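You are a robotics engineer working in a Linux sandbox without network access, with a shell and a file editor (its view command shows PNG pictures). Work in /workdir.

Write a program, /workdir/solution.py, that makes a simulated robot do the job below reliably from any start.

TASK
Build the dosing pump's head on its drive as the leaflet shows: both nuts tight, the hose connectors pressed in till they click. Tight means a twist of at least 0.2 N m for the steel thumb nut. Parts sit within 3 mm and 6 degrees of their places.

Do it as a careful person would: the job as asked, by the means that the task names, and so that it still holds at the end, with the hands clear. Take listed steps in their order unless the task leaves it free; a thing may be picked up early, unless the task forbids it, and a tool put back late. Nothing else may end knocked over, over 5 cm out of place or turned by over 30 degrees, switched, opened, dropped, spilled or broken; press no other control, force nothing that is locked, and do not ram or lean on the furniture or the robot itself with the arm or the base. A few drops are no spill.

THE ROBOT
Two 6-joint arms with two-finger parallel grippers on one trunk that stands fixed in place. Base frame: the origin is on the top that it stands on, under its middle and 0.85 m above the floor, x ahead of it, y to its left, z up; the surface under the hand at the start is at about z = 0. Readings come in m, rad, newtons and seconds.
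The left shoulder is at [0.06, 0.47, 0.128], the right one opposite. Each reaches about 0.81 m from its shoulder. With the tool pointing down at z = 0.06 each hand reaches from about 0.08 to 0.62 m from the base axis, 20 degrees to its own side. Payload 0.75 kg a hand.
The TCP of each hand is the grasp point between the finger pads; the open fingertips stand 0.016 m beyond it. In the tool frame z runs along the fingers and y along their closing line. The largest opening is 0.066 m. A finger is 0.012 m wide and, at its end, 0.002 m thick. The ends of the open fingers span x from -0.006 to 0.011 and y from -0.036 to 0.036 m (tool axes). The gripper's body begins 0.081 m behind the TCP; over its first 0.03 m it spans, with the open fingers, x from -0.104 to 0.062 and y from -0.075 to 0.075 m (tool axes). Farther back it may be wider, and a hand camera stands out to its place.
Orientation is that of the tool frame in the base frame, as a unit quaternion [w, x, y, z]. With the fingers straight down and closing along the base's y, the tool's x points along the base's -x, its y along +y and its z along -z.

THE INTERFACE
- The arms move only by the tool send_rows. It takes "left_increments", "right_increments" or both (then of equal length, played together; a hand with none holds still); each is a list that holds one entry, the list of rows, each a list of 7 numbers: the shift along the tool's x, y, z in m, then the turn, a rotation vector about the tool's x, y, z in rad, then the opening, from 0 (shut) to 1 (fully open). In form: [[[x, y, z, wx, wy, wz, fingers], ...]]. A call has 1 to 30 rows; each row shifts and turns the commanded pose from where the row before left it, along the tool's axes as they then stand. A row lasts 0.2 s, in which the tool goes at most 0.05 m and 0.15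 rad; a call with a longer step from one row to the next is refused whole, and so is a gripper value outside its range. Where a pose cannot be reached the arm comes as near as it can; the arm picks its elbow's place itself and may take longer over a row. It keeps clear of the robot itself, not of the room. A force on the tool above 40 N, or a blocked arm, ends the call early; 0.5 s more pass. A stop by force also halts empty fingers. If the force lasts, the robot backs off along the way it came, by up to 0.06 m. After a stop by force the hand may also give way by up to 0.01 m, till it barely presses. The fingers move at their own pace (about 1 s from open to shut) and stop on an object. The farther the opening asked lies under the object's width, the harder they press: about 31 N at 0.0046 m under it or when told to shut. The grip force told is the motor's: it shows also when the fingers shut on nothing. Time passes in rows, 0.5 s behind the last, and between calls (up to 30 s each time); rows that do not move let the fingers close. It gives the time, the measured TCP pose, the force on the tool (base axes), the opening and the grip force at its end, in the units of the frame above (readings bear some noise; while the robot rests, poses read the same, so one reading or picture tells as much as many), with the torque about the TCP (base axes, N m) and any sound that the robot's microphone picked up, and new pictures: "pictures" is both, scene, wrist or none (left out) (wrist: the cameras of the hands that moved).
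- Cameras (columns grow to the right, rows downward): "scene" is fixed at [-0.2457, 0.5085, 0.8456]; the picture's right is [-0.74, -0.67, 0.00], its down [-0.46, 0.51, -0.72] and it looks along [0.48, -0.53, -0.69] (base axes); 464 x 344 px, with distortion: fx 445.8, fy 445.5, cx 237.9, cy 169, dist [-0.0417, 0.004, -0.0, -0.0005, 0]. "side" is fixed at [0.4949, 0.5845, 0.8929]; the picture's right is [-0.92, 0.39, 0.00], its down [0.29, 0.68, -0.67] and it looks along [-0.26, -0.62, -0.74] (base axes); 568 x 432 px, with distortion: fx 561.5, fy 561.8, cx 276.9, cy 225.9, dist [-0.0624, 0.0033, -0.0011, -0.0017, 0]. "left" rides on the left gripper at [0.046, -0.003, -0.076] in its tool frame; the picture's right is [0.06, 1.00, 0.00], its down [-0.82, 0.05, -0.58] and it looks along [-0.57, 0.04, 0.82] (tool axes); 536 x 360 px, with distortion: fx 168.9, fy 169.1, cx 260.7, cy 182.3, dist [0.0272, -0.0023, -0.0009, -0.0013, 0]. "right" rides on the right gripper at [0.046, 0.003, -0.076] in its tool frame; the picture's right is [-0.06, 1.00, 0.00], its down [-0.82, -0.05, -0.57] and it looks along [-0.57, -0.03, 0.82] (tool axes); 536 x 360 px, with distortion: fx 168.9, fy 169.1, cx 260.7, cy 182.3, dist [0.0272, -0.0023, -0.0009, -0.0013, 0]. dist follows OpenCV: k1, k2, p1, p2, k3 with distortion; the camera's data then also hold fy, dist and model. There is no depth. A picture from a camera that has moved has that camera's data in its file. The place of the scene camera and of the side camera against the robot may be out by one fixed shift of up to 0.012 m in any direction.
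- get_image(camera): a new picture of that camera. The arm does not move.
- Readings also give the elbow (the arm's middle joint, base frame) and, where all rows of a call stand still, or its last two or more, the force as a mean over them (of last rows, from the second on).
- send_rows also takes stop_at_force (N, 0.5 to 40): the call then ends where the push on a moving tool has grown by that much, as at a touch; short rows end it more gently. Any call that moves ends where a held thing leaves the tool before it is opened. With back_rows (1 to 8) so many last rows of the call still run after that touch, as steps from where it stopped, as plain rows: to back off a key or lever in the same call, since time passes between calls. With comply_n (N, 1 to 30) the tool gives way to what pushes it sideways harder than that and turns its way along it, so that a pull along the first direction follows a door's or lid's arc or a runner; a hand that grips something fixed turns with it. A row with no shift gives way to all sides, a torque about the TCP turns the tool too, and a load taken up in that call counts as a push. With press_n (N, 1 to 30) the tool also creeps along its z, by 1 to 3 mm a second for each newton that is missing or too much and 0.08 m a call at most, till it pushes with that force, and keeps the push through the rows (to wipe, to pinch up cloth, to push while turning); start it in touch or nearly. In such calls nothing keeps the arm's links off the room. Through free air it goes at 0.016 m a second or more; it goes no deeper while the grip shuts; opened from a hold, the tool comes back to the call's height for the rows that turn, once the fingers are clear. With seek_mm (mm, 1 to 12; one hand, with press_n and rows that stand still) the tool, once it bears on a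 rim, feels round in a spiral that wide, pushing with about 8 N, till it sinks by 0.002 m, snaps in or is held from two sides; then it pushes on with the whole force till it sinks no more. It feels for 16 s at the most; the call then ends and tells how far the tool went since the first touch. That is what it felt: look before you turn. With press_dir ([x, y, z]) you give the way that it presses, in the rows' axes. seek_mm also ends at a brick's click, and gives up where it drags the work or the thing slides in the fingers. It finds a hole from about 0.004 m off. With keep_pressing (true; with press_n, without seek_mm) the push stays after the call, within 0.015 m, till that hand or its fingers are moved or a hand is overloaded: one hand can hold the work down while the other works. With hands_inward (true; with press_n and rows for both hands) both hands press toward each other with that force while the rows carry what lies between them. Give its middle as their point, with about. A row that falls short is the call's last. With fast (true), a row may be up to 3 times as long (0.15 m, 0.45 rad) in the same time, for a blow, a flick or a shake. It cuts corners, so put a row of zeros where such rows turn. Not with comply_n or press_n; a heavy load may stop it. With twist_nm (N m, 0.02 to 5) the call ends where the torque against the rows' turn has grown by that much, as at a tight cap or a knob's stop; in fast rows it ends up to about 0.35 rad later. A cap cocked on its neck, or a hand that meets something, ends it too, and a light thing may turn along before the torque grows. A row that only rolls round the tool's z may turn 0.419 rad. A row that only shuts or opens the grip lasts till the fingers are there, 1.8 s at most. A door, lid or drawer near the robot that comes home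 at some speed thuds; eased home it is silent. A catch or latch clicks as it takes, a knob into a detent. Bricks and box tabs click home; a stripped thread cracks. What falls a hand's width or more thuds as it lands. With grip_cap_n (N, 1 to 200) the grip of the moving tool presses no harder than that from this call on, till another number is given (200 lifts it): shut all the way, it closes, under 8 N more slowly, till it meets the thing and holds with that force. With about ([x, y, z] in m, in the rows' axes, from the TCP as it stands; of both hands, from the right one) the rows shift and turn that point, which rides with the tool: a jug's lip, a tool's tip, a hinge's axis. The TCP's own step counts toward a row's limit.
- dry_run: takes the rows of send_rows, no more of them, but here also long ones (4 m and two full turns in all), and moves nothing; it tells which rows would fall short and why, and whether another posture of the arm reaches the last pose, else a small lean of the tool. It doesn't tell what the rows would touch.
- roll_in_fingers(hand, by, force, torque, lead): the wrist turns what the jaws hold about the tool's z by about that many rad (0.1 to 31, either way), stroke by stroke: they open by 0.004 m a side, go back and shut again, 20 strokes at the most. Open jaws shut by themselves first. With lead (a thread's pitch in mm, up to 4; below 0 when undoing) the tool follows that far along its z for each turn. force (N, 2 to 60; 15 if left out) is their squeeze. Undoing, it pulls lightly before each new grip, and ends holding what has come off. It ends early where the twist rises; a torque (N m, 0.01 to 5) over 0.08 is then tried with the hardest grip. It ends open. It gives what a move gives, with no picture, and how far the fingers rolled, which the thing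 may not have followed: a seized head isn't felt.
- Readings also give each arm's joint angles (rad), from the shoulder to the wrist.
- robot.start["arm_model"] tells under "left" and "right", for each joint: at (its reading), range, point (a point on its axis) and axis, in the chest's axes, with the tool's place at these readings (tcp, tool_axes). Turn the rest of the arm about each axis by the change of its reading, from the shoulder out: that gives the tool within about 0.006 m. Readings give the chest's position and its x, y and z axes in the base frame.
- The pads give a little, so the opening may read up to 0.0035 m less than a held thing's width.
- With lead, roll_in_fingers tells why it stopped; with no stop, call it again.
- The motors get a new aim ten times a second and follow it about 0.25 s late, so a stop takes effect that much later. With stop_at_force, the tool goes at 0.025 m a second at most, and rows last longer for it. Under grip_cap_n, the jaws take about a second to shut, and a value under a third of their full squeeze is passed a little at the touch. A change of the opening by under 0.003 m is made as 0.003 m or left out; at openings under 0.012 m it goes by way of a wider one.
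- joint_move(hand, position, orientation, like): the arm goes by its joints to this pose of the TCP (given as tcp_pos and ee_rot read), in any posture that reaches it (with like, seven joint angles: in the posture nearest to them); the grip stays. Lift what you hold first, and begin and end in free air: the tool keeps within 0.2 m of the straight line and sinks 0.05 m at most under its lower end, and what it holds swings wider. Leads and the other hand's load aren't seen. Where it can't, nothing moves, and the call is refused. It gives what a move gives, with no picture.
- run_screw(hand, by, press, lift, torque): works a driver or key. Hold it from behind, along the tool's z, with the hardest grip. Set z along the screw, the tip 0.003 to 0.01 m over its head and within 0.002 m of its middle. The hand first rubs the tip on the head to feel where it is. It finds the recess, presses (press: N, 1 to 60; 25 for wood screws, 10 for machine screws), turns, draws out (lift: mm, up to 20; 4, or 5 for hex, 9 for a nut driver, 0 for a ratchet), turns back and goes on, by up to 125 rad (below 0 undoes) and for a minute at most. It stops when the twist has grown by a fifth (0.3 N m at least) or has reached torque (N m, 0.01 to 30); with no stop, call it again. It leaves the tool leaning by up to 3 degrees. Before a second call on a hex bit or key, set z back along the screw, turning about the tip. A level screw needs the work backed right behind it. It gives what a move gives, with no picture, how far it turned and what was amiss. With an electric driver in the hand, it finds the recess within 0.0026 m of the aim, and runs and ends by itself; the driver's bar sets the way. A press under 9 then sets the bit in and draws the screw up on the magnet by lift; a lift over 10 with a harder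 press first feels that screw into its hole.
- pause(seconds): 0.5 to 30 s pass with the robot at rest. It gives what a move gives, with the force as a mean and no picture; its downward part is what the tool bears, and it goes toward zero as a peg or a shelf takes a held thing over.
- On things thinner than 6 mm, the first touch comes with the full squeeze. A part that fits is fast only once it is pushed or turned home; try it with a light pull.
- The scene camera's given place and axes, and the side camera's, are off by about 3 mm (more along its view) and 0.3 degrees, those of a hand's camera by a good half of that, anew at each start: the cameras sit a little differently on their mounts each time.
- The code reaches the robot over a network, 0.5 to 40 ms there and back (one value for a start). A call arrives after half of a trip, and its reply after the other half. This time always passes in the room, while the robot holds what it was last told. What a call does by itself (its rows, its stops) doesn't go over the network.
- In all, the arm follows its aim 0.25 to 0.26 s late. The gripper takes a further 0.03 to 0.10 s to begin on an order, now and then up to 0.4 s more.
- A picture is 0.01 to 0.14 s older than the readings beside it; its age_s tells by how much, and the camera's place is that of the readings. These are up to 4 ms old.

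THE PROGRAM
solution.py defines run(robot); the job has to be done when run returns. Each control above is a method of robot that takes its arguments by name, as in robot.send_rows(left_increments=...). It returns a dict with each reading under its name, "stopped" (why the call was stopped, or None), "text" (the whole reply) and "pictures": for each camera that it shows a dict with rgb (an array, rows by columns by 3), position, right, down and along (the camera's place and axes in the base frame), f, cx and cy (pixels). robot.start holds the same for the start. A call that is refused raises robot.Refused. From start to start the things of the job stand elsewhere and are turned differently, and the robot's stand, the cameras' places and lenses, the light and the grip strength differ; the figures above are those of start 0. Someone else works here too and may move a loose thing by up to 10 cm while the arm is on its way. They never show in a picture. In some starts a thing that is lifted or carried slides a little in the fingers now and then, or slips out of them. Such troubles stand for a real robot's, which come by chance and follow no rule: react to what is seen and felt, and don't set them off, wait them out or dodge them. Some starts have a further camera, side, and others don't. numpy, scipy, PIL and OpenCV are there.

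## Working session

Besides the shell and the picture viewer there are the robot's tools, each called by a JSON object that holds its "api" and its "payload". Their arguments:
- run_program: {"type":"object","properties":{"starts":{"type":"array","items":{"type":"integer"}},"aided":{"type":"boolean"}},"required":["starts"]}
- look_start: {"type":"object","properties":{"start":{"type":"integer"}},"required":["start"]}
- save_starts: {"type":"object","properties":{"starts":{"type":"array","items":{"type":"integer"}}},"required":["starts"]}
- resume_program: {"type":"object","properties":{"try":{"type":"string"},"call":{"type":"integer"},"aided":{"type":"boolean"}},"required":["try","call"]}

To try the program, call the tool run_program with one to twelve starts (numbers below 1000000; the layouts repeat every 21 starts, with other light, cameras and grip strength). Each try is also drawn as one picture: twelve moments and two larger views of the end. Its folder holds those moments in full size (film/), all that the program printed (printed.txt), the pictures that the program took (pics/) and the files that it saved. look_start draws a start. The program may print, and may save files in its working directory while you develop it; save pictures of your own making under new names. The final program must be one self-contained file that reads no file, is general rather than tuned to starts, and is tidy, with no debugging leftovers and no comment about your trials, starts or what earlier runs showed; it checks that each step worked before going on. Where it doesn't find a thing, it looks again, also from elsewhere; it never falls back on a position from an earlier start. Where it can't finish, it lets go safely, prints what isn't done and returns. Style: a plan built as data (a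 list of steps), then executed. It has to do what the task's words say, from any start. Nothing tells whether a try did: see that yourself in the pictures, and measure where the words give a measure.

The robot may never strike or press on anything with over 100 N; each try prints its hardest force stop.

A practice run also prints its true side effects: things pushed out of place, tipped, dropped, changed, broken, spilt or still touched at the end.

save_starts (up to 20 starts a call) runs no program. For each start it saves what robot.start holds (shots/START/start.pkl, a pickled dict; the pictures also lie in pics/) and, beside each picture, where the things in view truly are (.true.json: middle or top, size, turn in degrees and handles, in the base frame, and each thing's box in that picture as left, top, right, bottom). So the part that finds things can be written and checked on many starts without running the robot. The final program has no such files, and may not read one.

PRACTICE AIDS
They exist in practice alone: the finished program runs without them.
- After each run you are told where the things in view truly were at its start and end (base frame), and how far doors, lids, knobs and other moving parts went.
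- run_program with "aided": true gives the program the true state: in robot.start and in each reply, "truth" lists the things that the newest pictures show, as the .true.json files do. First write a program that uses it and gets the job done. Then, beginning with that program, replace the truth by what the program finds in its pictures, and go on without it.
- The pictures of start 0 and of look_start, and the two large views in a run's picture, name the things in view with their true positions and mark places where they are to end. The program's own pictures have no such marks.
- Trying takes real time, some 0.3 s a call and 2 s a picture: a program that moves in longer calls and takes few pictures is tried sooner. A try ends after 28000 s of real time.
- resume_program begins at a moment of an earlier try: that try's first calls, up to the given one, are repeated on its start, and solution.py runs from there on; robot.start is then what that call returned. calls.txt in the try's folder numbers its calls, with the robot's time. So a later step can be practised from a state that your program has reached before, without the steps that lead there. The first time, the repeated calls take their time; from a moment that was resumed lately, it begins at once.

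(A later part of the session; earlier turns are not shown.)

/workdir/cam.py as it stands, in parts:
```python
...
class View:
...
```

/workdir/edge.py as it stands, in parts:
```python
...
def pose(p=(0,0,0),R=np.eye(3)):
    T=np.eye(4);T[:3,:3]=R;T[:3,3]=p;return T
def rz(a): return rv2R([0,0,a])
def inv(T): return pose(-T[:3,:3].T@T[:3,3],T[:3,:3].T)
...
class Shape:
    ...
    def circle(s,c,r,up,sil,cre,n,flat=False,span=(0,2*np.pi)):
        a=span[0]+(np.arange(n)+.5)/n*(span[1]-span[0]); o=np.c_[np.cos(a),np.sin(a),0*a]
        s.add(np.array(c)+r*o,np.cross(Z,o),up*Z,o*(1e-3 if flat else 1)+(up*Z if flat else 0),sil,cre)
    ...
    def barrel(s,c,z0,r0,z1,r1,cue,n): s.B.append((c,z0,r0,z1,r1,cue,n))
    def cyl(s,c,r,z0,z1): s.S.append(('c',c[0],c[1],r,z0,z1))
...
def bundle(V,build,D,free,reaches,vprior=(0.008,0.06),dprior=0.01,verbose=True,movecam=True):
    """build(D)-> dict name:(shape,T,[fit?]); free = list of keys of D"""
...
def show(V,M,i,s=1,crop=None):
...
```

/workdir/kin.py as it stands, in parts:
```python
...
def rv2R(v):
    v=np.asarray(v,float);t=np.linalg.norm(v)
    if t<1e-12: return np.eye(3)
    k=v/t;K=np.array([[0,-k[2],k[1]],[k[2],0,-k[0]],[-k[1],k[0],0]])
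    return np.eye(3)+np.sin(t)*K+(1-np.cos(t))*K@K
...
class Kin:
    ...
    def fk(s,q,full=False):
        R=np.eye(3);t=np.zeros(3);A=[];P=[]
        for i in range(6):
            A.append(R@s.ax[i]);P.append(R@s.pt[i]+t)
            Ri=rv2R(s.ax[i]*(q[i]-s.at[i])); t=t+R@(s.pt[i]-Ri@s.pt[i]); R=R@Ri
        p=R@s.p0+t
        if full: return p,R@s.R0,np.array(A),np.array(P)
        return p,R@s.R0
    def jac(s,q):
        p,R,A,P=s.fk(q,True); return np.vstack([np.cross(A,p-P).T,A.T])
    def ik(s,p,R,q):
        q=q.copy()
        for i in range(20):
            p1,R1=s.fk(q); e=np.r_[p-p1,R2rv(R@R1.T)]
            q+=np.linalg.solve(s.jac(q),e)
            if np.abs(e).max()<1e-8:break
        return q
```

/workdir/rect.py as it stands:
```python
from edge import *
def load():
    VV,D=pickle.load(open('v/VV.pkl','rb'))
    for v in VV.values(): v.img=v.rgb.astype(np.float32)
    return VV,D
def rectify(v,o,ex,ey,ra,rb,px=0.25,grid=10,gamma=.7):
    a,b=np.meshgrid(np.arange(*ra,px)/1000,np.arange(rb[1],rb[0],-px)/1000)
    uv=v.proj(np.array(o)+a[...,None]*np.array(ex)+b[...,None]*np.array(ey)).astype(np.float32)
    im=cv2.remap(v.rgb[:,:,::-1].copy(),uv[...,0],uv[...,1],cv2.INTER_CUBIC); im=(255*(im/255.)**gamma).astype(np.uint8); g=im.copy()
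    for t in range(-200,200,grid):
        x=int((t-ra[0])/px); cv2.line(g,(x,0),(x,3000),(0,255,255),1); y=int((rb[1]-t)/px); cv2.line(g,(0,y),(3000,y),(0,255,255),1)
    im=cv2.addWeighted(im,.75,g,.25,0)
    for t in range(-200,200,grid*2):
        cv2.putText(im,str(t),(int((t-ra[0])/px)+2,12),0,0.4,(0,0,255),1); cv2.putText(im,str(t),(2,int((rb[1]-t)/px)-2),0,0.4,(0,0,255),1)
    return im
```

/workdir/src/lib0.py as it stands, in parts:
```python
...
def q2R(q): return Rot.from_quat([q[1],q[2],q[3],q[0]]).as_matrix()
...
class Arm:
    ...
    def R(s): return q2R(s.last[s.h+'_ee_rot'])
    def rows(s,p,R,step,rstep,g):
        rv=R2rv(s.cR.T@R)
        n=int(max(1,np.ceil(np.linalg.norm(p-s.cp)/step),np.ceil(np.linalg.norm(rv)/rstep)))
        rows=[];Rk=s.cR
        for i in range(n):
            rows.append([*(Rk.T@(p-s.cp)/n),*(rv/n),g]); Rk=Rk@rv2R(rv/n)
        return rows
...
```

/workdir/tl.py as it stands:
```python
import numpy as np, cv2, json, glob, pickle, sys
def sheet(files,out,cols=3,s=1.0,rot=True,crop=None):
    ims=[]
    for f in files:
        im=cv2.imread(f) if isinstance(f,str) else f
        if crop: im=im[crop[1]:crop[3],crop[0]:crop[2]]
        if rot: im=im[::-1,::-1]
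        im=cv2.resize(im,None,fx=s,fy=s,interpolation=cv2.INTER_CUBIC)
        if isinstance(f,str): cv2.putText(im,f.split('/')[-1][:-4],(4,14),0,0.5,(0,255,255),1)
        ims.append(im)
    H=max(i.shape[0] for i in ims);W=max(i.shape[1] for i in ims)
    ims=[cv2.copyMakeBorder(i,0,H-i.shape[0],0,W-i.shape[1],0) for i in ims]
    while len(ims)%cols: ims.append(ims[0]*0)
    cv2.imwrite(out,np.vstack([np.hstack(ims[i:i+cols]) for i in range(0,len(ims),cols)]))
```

View /workdir/v/a.png

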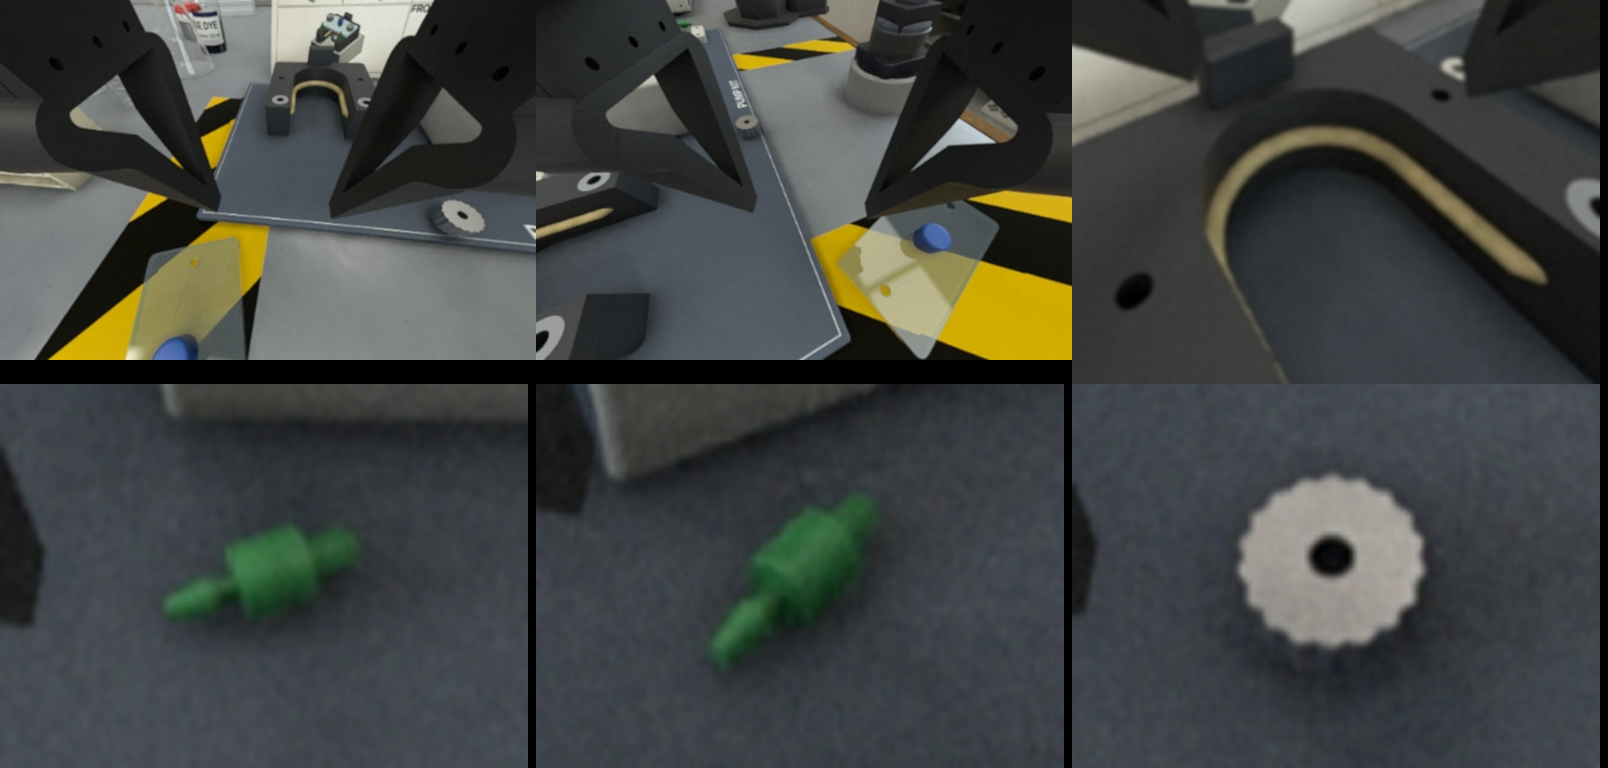

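```bash
cd /workdir; cat > ba4.py <<'E'
from rect import *
import edge
V={}
def add(key,r,h):
    v=View(r['pictures'][h]); T=inv(pose(np.array(r[h+'_tcp_pos']),q2R(r[h+'_ee_rot'])))@pose(v.p0,v.R0)
    v.p0=T[:3,3];v.R0=T[:3,:3];v.p=v.p0.copy();v.R=v.R0.copy(); v.mask=np.zeros((360,536),np.uint8); v.op=r[h+'_opening']; v.h=h; V[key]=v
for n in range(21):
    st=pickle.load(open(f'shots/{n}/start.pkl','rb'))
    for h in('left','right'): add((n,h),st,h)
for h in('left','right'):
    P=np.array([v.p0 for v in V.values() if v.h==h])*1e3; print(h,P.mean(0),P.std(0),np.array([v.f[0] for v in V.values() if v.h==h])[[0,1,2,3,4,5]])
D=dict(ax0=-.004,ay0=.0336,ax1=-.0125,ay1=.0378,bx0=.005,by0=.037,bx1=.0085,by1=.0485,cy0=.0336,cy1=.0336)
def build(D):
    s=Shape()
    for sg in(1,-1):
        def L(a,b,o,n):
            a=np.array(a)*[1,sg,1];b=np.array(b)*[1,sg,1];t=(np.arange(n)[:,None]+.5)/n; e=np.array([.046,0,-.076])-a; e/=np.linalg.norm(e); o=np.array(o)*[1,sg,1]; o=o-e*(o@e)
            s.add(a+t*(b-a),(b-a)/np.linalg.norm(b-a),e,e+1e-3*o,'dark','dark')
        L((D['ax0'],D['ay0'],.016),(D['ax1'],D['ay1'],-.018),(0,-1,0),20)
        L((D['bx0'],D['by0'],.017),(D['bx1'],D['by1'],-.008),(1,1,0),20)
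        L((-.002,D['cy0'],.0183),(.003,D['cy1'],.0188),(0,-1,0),4)
    return {'f':(s,np.eye(4))}
free=['ay0','ay1','bx0','bx1','cy0','cy1']
M=bundle(V,build,D,free,[7,5,4,3,2,2,1.5],vprior=(.002,.001))
E=np.array([v.p-v.p0 for v in V.values()])*1e3; print(E.mean(0),E.std(0)); print(np.round(np.sqrt(np.diag(V[0,'right'].cov))[:3]*1e3,2)); print(E[:4])
sheet([show(V,M,k,2,(140,100,400,260)) for k in [(0,'right'),(3,'left'),(7,'right'),(1,'left'),(12,'right'),(15,'left')]],'v/a.png',3,1,rot=False)
# connector and cover
VV,D0=load()
D=dict(conx=.265,cony=-.463,conyaw=np.radians(175),con2x=.274,con2y=-.198,con2yaw=np.radians(-74),R=.007,p=.0033,z0=-.018,z1=-.0085,z2=.0055,n=.0023,b0=.0032,b1=.002,z3=.018,tilt=0)
def build(D):
    s=Shape(); o=np.zeros(2)
    s.barrel(o,-.016,D['p'],-.0095,D['p'],'green',4); s.barrel(o,-.007,D['R'],.004,D['R'],'green',7); s.barrel(o,.0095,D['b0'],.0165,D['b1'],'green',5)
    s.circle((0,0,D['z1']),D['R'],-1,'green',None,20); s.circle((0,0,D['z2']),D['R'],1,'green',None,20); s.circle((0,0,D['z3']),.0017,1,'green',None,6); s.circle((0,0,D['z0']),.0026,-1,'green',None,8)
    s.cyl(o,D['R'],D['z1'],D['z2']); s.cyl(o,D['p']+.001,D['z0']+.001,0); s.cyl(o,.0035,0,.012)
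    return {k:(s,pose((D[k+'x'],D[k+'y'],z),rz(D[k+'yaw'])@rv2R([0,np.pi/2+D['tilt'],0]))) for k,z in(('con',.007),('con2',.015))}
W={k:v for k,v in VV.items() if k[0]=='006' and k[1] in(37,38,39,40,42,43,46,49,50,51,22,23,24)}
for a in (0,np.pi):
  for b in (0,np.pi):
    D1=dict(D); D1['conyaw']+=a; D1['con2yaw']+=b
    M=bundle(W,build,D1,[f for f in D if f.startswith('con')],[6,4,3,2],movecam=False)
E
python ba4.py
```

```text
left [ 46.483   -2.8061 -75.6833] [0.218  0.2894 0.184 ] [168.9 168.9 168.9 168.9 168.9 168.9]
right [ 46.6329   2.9264 -75.7781] [1.0012 0.8177 0.1957] [168.9 168.9 168.9 168.9 168.9 168.9]
{'f': (3181, 0.1)}
ay0 34.74(0.16), ay1 36.14(0.16), bx0 7.24(0.30), bx1 7.91(0.29), cy0 33.78(0.13), cy1 33.85(0.13)
[ 0.1952 -0.1374  0.0528] [1.2039 1.2622 1.2898]
[0.31 0.12 0.44]
[[ 0.2246 -0.4938  1.441 ]
 [ 2.3778 -0.0718 -1.5574]
 [-0.1014 -0.9442  0.9053]
 [-1.4401 -0.2315 -1.3762]]
{'con2': (103, 0.71), 'con': (42, 0.31)}
conx 266.32(0.29), cony -462.95(0.19), conyaw 174.34(1.01), con2x 274.73(0.19), con2y -197.25(0.33), con2yaw -74.92(2.38)
{'con2': (125, 0.47), 'con': (44, 0.37)}
conx 266.44(0.28), cony -462.97(0.20), conyaw 174.20(1.04), con2x 275.27(0.13), con2y -198.79(0.20), con2yaw 108.10(1.63)
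{'con2': (103, 0.79), 'con': (40, 0.52)}
conx 266.40(0.34), cony -463.14(0.22), conyaw 353.49(1.03), con2x 274.82(0.20), con2y -197.30(0.37), con2yaw -74.06(2.26)
{'con2': (125, 0.47), 'con': (40, 0.52)}
conx 266.40(0.34), cony -463.14(0.22), conyaw 353.49(1.03), con2x 275.27(0.13), con2y -198.79(0.20), con2yaw 108.10(1.63)
```

View /workdir/v/a.png

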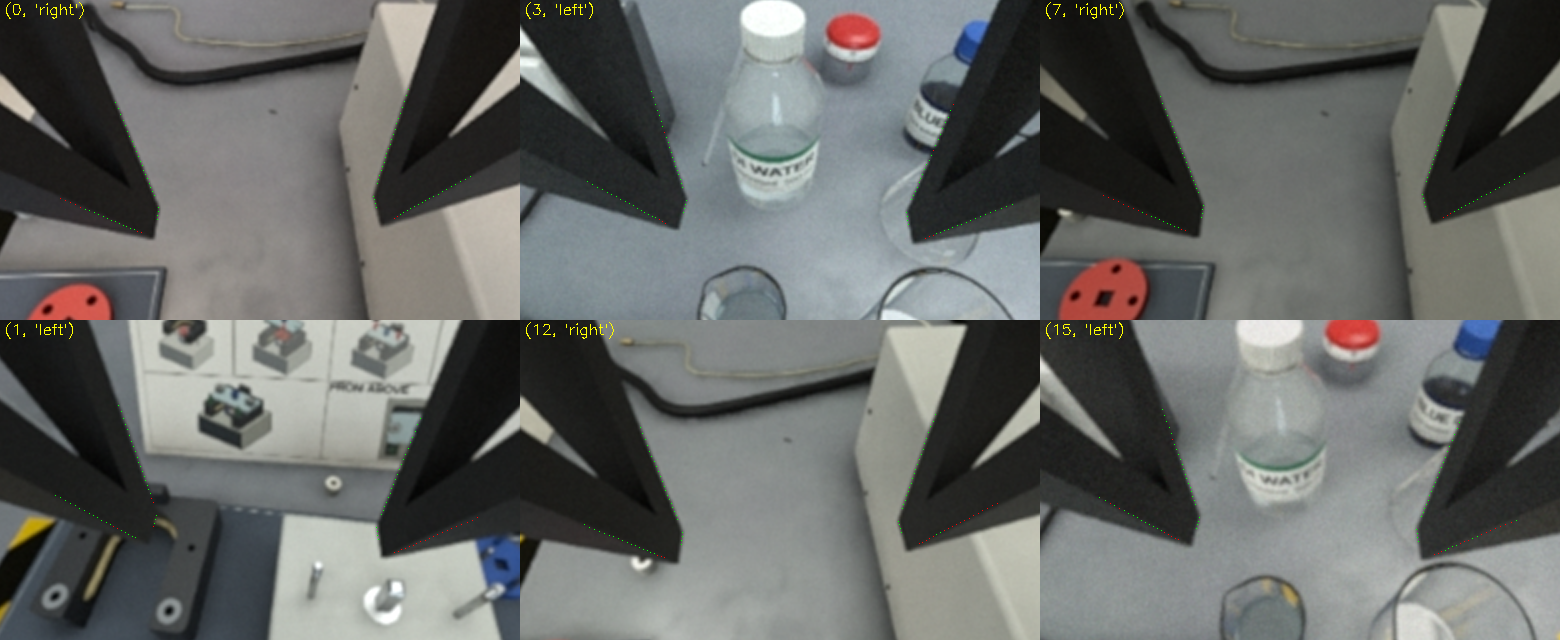

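```bash
cd /workdir; python - <<'E'
s=open('ba4.py').read()
s=s.replace("bx0=.005,by0=.037,bx1=.0085,by1=.0485","bx0=.0085,by0=.037,bx1=.0155,by1=.0485").replace("ay0=.0336","ay0=.0347").replace("ay1=.0378","ay1=.0361").replace("[7,5,4,3,2,2,1.5]","[5,4,3,3,2,2,1.5]")
s=s.replace("print(h,P.mean(0)","print(np.round(P[abs(P-np.median(P,0)).max(1)>.7],1),h,P.mean(0)")
s=s[:s.index("for a in (0,np.pi)")]+'''D['con2yaw']+=np.pi
M=bundle(W,build,D,[f for f in D if f.startswith('con')],[6,4,3,2],movecam=False)
M=bundle(W,build,D,[f for f in D if f!='z0'],[3,2,2,2],movecam=False)
'''
open('ba4.py','w').write(s)
E
python ba4.py
```

```text
[] left [ 46.483   -2.8061 -75.6833] [0.218  0.2894 0.184 ] [168.9 168.9 168.9 168.9 168.9 168.9]
[[ 45.3   2.3 -75.8]
 [ 47.4   1.7 -75.7]
 [ 47.3   3.8 -75.8]
 [ 45.9   3.6 -75.7]
 [ 47.1   4.1 -75.8]
 [ 44.9   2.9 -75.6]
 [ 46.8   4.2 -76. ]
 [ 45.1   2.3 -75.9]
 [ 45.7   3.6 -76. ]
 [ 45.9   3.9 -75.4]
 [ 47.4   3.7 -75.9]
 [ 47.9   2.3 -75.3]
 [ 44.7   3.2 -75.9]
 [ 47.3   4.  -75.8]
 [ 46.3   1.8 -75.9]] right [ 46.6329   2.9264 -75.7781] [1.0012 0.8177 0.1957] [168.9 168.9 168.9 168.9 168.9 168.9]
{'f': (3306, 0.08)}
ay0 34.56(0.16), ay1 35.98(0.16), bx0 8.14(0.30), bx1 12.97(0.30), cy0 33.73(0.13), cy1 33.87(0.13)
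[-0.0237 -0.1408  0.0261] [1.1663 1.2333 1.4031]
[0.31 0.12 0.41]
[[-0.15   -0.4653  1.3365]
 [ 2.0426 -0.0871 -1.6608]
 [-0.2552 -0.9187  1.4995]
 [-1.6665 -0.2374 -1.1169]]
{'con2': (125, 0.46), 'con': (42, 0.31)}
conx 266.32(0.29), cony -462.95(0.19), conyaw 174.34(1.01), con2x 275.28(0.13), con2y -198.79(0.20), con2yaw 108.08(1.62)
{'con2': (131, 0.53), 'con': (48, 0.19)}
conx 267.25(0.69), cony -462.96(0.15), conyaw 173.29(1.00), con2x 275.28(0.39), con2y -199.01(1.13), con2yaw 108.34(1.87), R 6.75(0.11), p 3.30(10.00), z1 -7.83(0.81), z2 6.13(1.18), n 2.30(10.00), b0 3.27(0.40), b1 2.20(0.35), z3 18.04(1.01), tilt -5.99(2.88)
```

View /workdir/v/a.png

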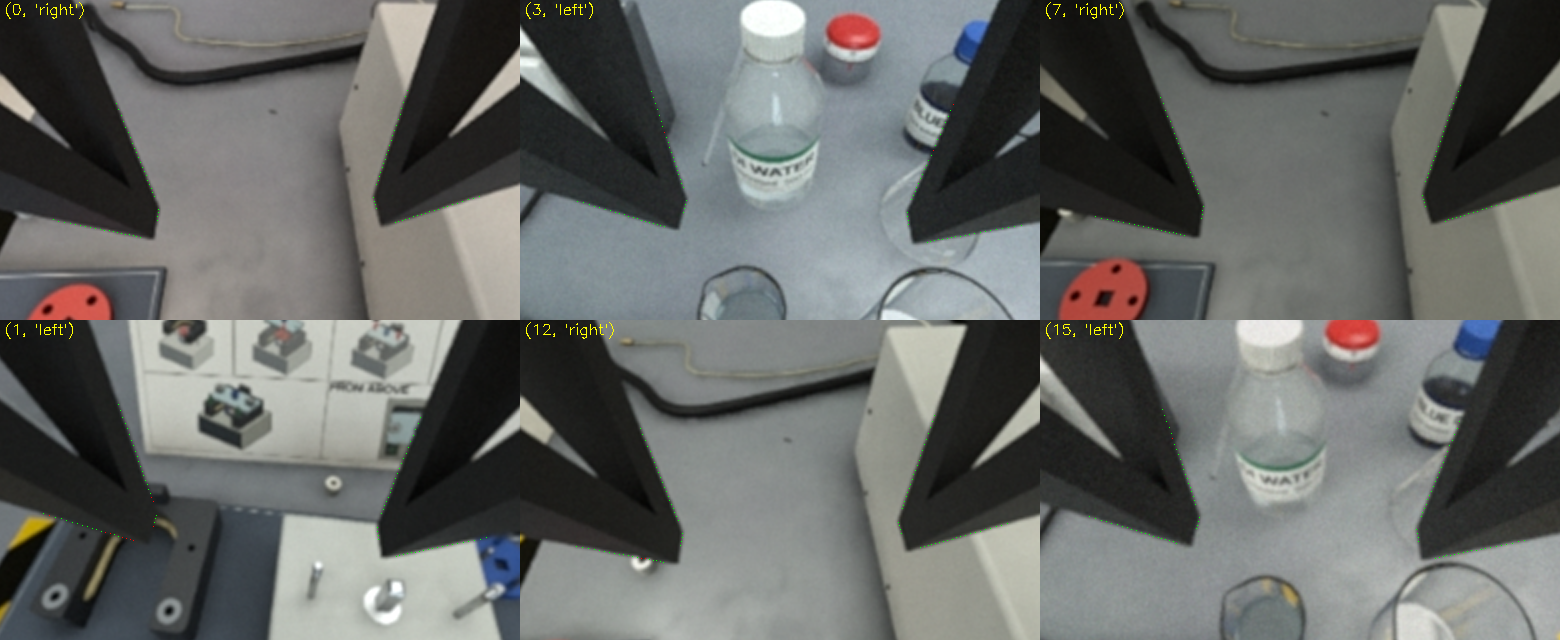

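```bash
cd /workdir
cat > t1.py <<'E'
from cam import *
Z=np.array([0,0,1.])
L=pickle.load(open(glob.glob(f'runs/007*/log.pkl')[0],'rb'))
st=pickle.load(open(f'shots/0/start.pkl','rb')); h='right'
k=Kin(st,h); rows=[];qp=None
for l in L:
    r=l['r']; q=np.array(r[h+'_joint angles'])[J]
    qc=k.ik(l['cp'],l['cR'],q); p,R,A,P=k.fk(q,True); g=(A*np.cross(p-0.12*R[:,2]-P,-Z)).sum(1)
    tau=k.jac(q).T@np.r_[r[h+'_force'],r[h+'_wrist_torque']]
    if qp is not None: rows.append((qc-q,tau,g,q-qp))
    qp=q
E,T,G,Dq=map(np.array,zip(*rows))
for j in range(6):
    dE=np.diff(E[:,j])*1e3; A=np.c_[np.diff(T[:,j]),np.diff(G[:,j])]; x=np.linalg.lstsq(A,dE,rcond=None)[0]
    m=abs(Dq[:,j])>.01; s=np.sign(Dq[m,j]); g=G[m,j]-G[:,j].mean(); B=np.c_[np.ones(m.sum()),s,g,s*g][:,:4 if j in(1,2) else 2]; y=np.linalg.lstsq(B,T[m,j],rcond=None)[0]
    print(j,'mrad/Nm, per g',np.round(x,1),'sd',np.round((A@x-dE).std()/1.41,2),'| tau model',np.round(y,2),'sd',np.round(np.median(abs(B@y-T[m,j]))*1.48,3))
for i in range(1,8): print(np.round(T[i],2),np.round(E[i]*1e3),np.round(Dq[i]*1e3))
E
python t1.py
```

```text
0 mrad/Nm, per g [-6.7  0. ] sd 3.2 | tau model [-0.01 -0.17] sd 0.247
1 mrad/Nm, per g [ 5.4 76.3] sd 6.27 | tau model [ 0.33  0.28  1.58 -0.83] sd 0.255
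2 mrad/Nm, per g [-3.1 36.2] sd 2.43 | tau model [ 0.19 -2.42 10.44  7.03] sd 0.422
3 mrad/Nm, per g [  -4.5 -373.1] sd 2.53 | tau model [ 0.01 -0.05] sd 0.154
4 mrad/Nm, per g [   0.2 -260. ] sd 3.12 | tau model [0.24 0.54] sd 1.599
5 mrad/Nm, per g [    42.6 -28865.2] sd 4.43 | tau model [0.   0.01] sd 0.025
[-0.14  0.03 -2.29 -0.28 -1.31  0.  ] [  5. -17.  -3.  -5.  -4.   6.] [ 0.  0.  2. -2.  0.  0.]
[ 0.25  0.08 -2.16 -0.05 -1.28  0.01] [  5. -15.  -3.  -5.  -2.   6.] [ 0. -2.  0.  0. -2.  0.]
[-0.45  0.19  2.18  0.19  1.11  0.06] [  4.  -2. -16.  -7.   2.   3.] [ 41.   6. -23. -40.  17.  63.]
[-0.46  0.73  2.58  0.22  1.09 -0.  ] [  2.  -0. -17.  -8.   2.   5.] [ 40.  19. -36. -40.  23.  54.]
[-0.54  0.39  2.57 -0.36  1.41 -0.  ] [  2.  -3. -17.   1.   3.  -0.] [ 344.  300. -337.  297.  340. -890.]
[-0.2   0.34  2.71 -0.12  1.65 -0.01] [ -4.  -3. -20.  -1.   6.   2.] [-446.  166. -290.    5.  213.   29.]
[-0.09  0.17 -2.32  0.06 -1.48  0.03] [  4. -21.  -1.  -4.  -2.   5.] [ 323. -351.  351.    0. -209.   25.]
```

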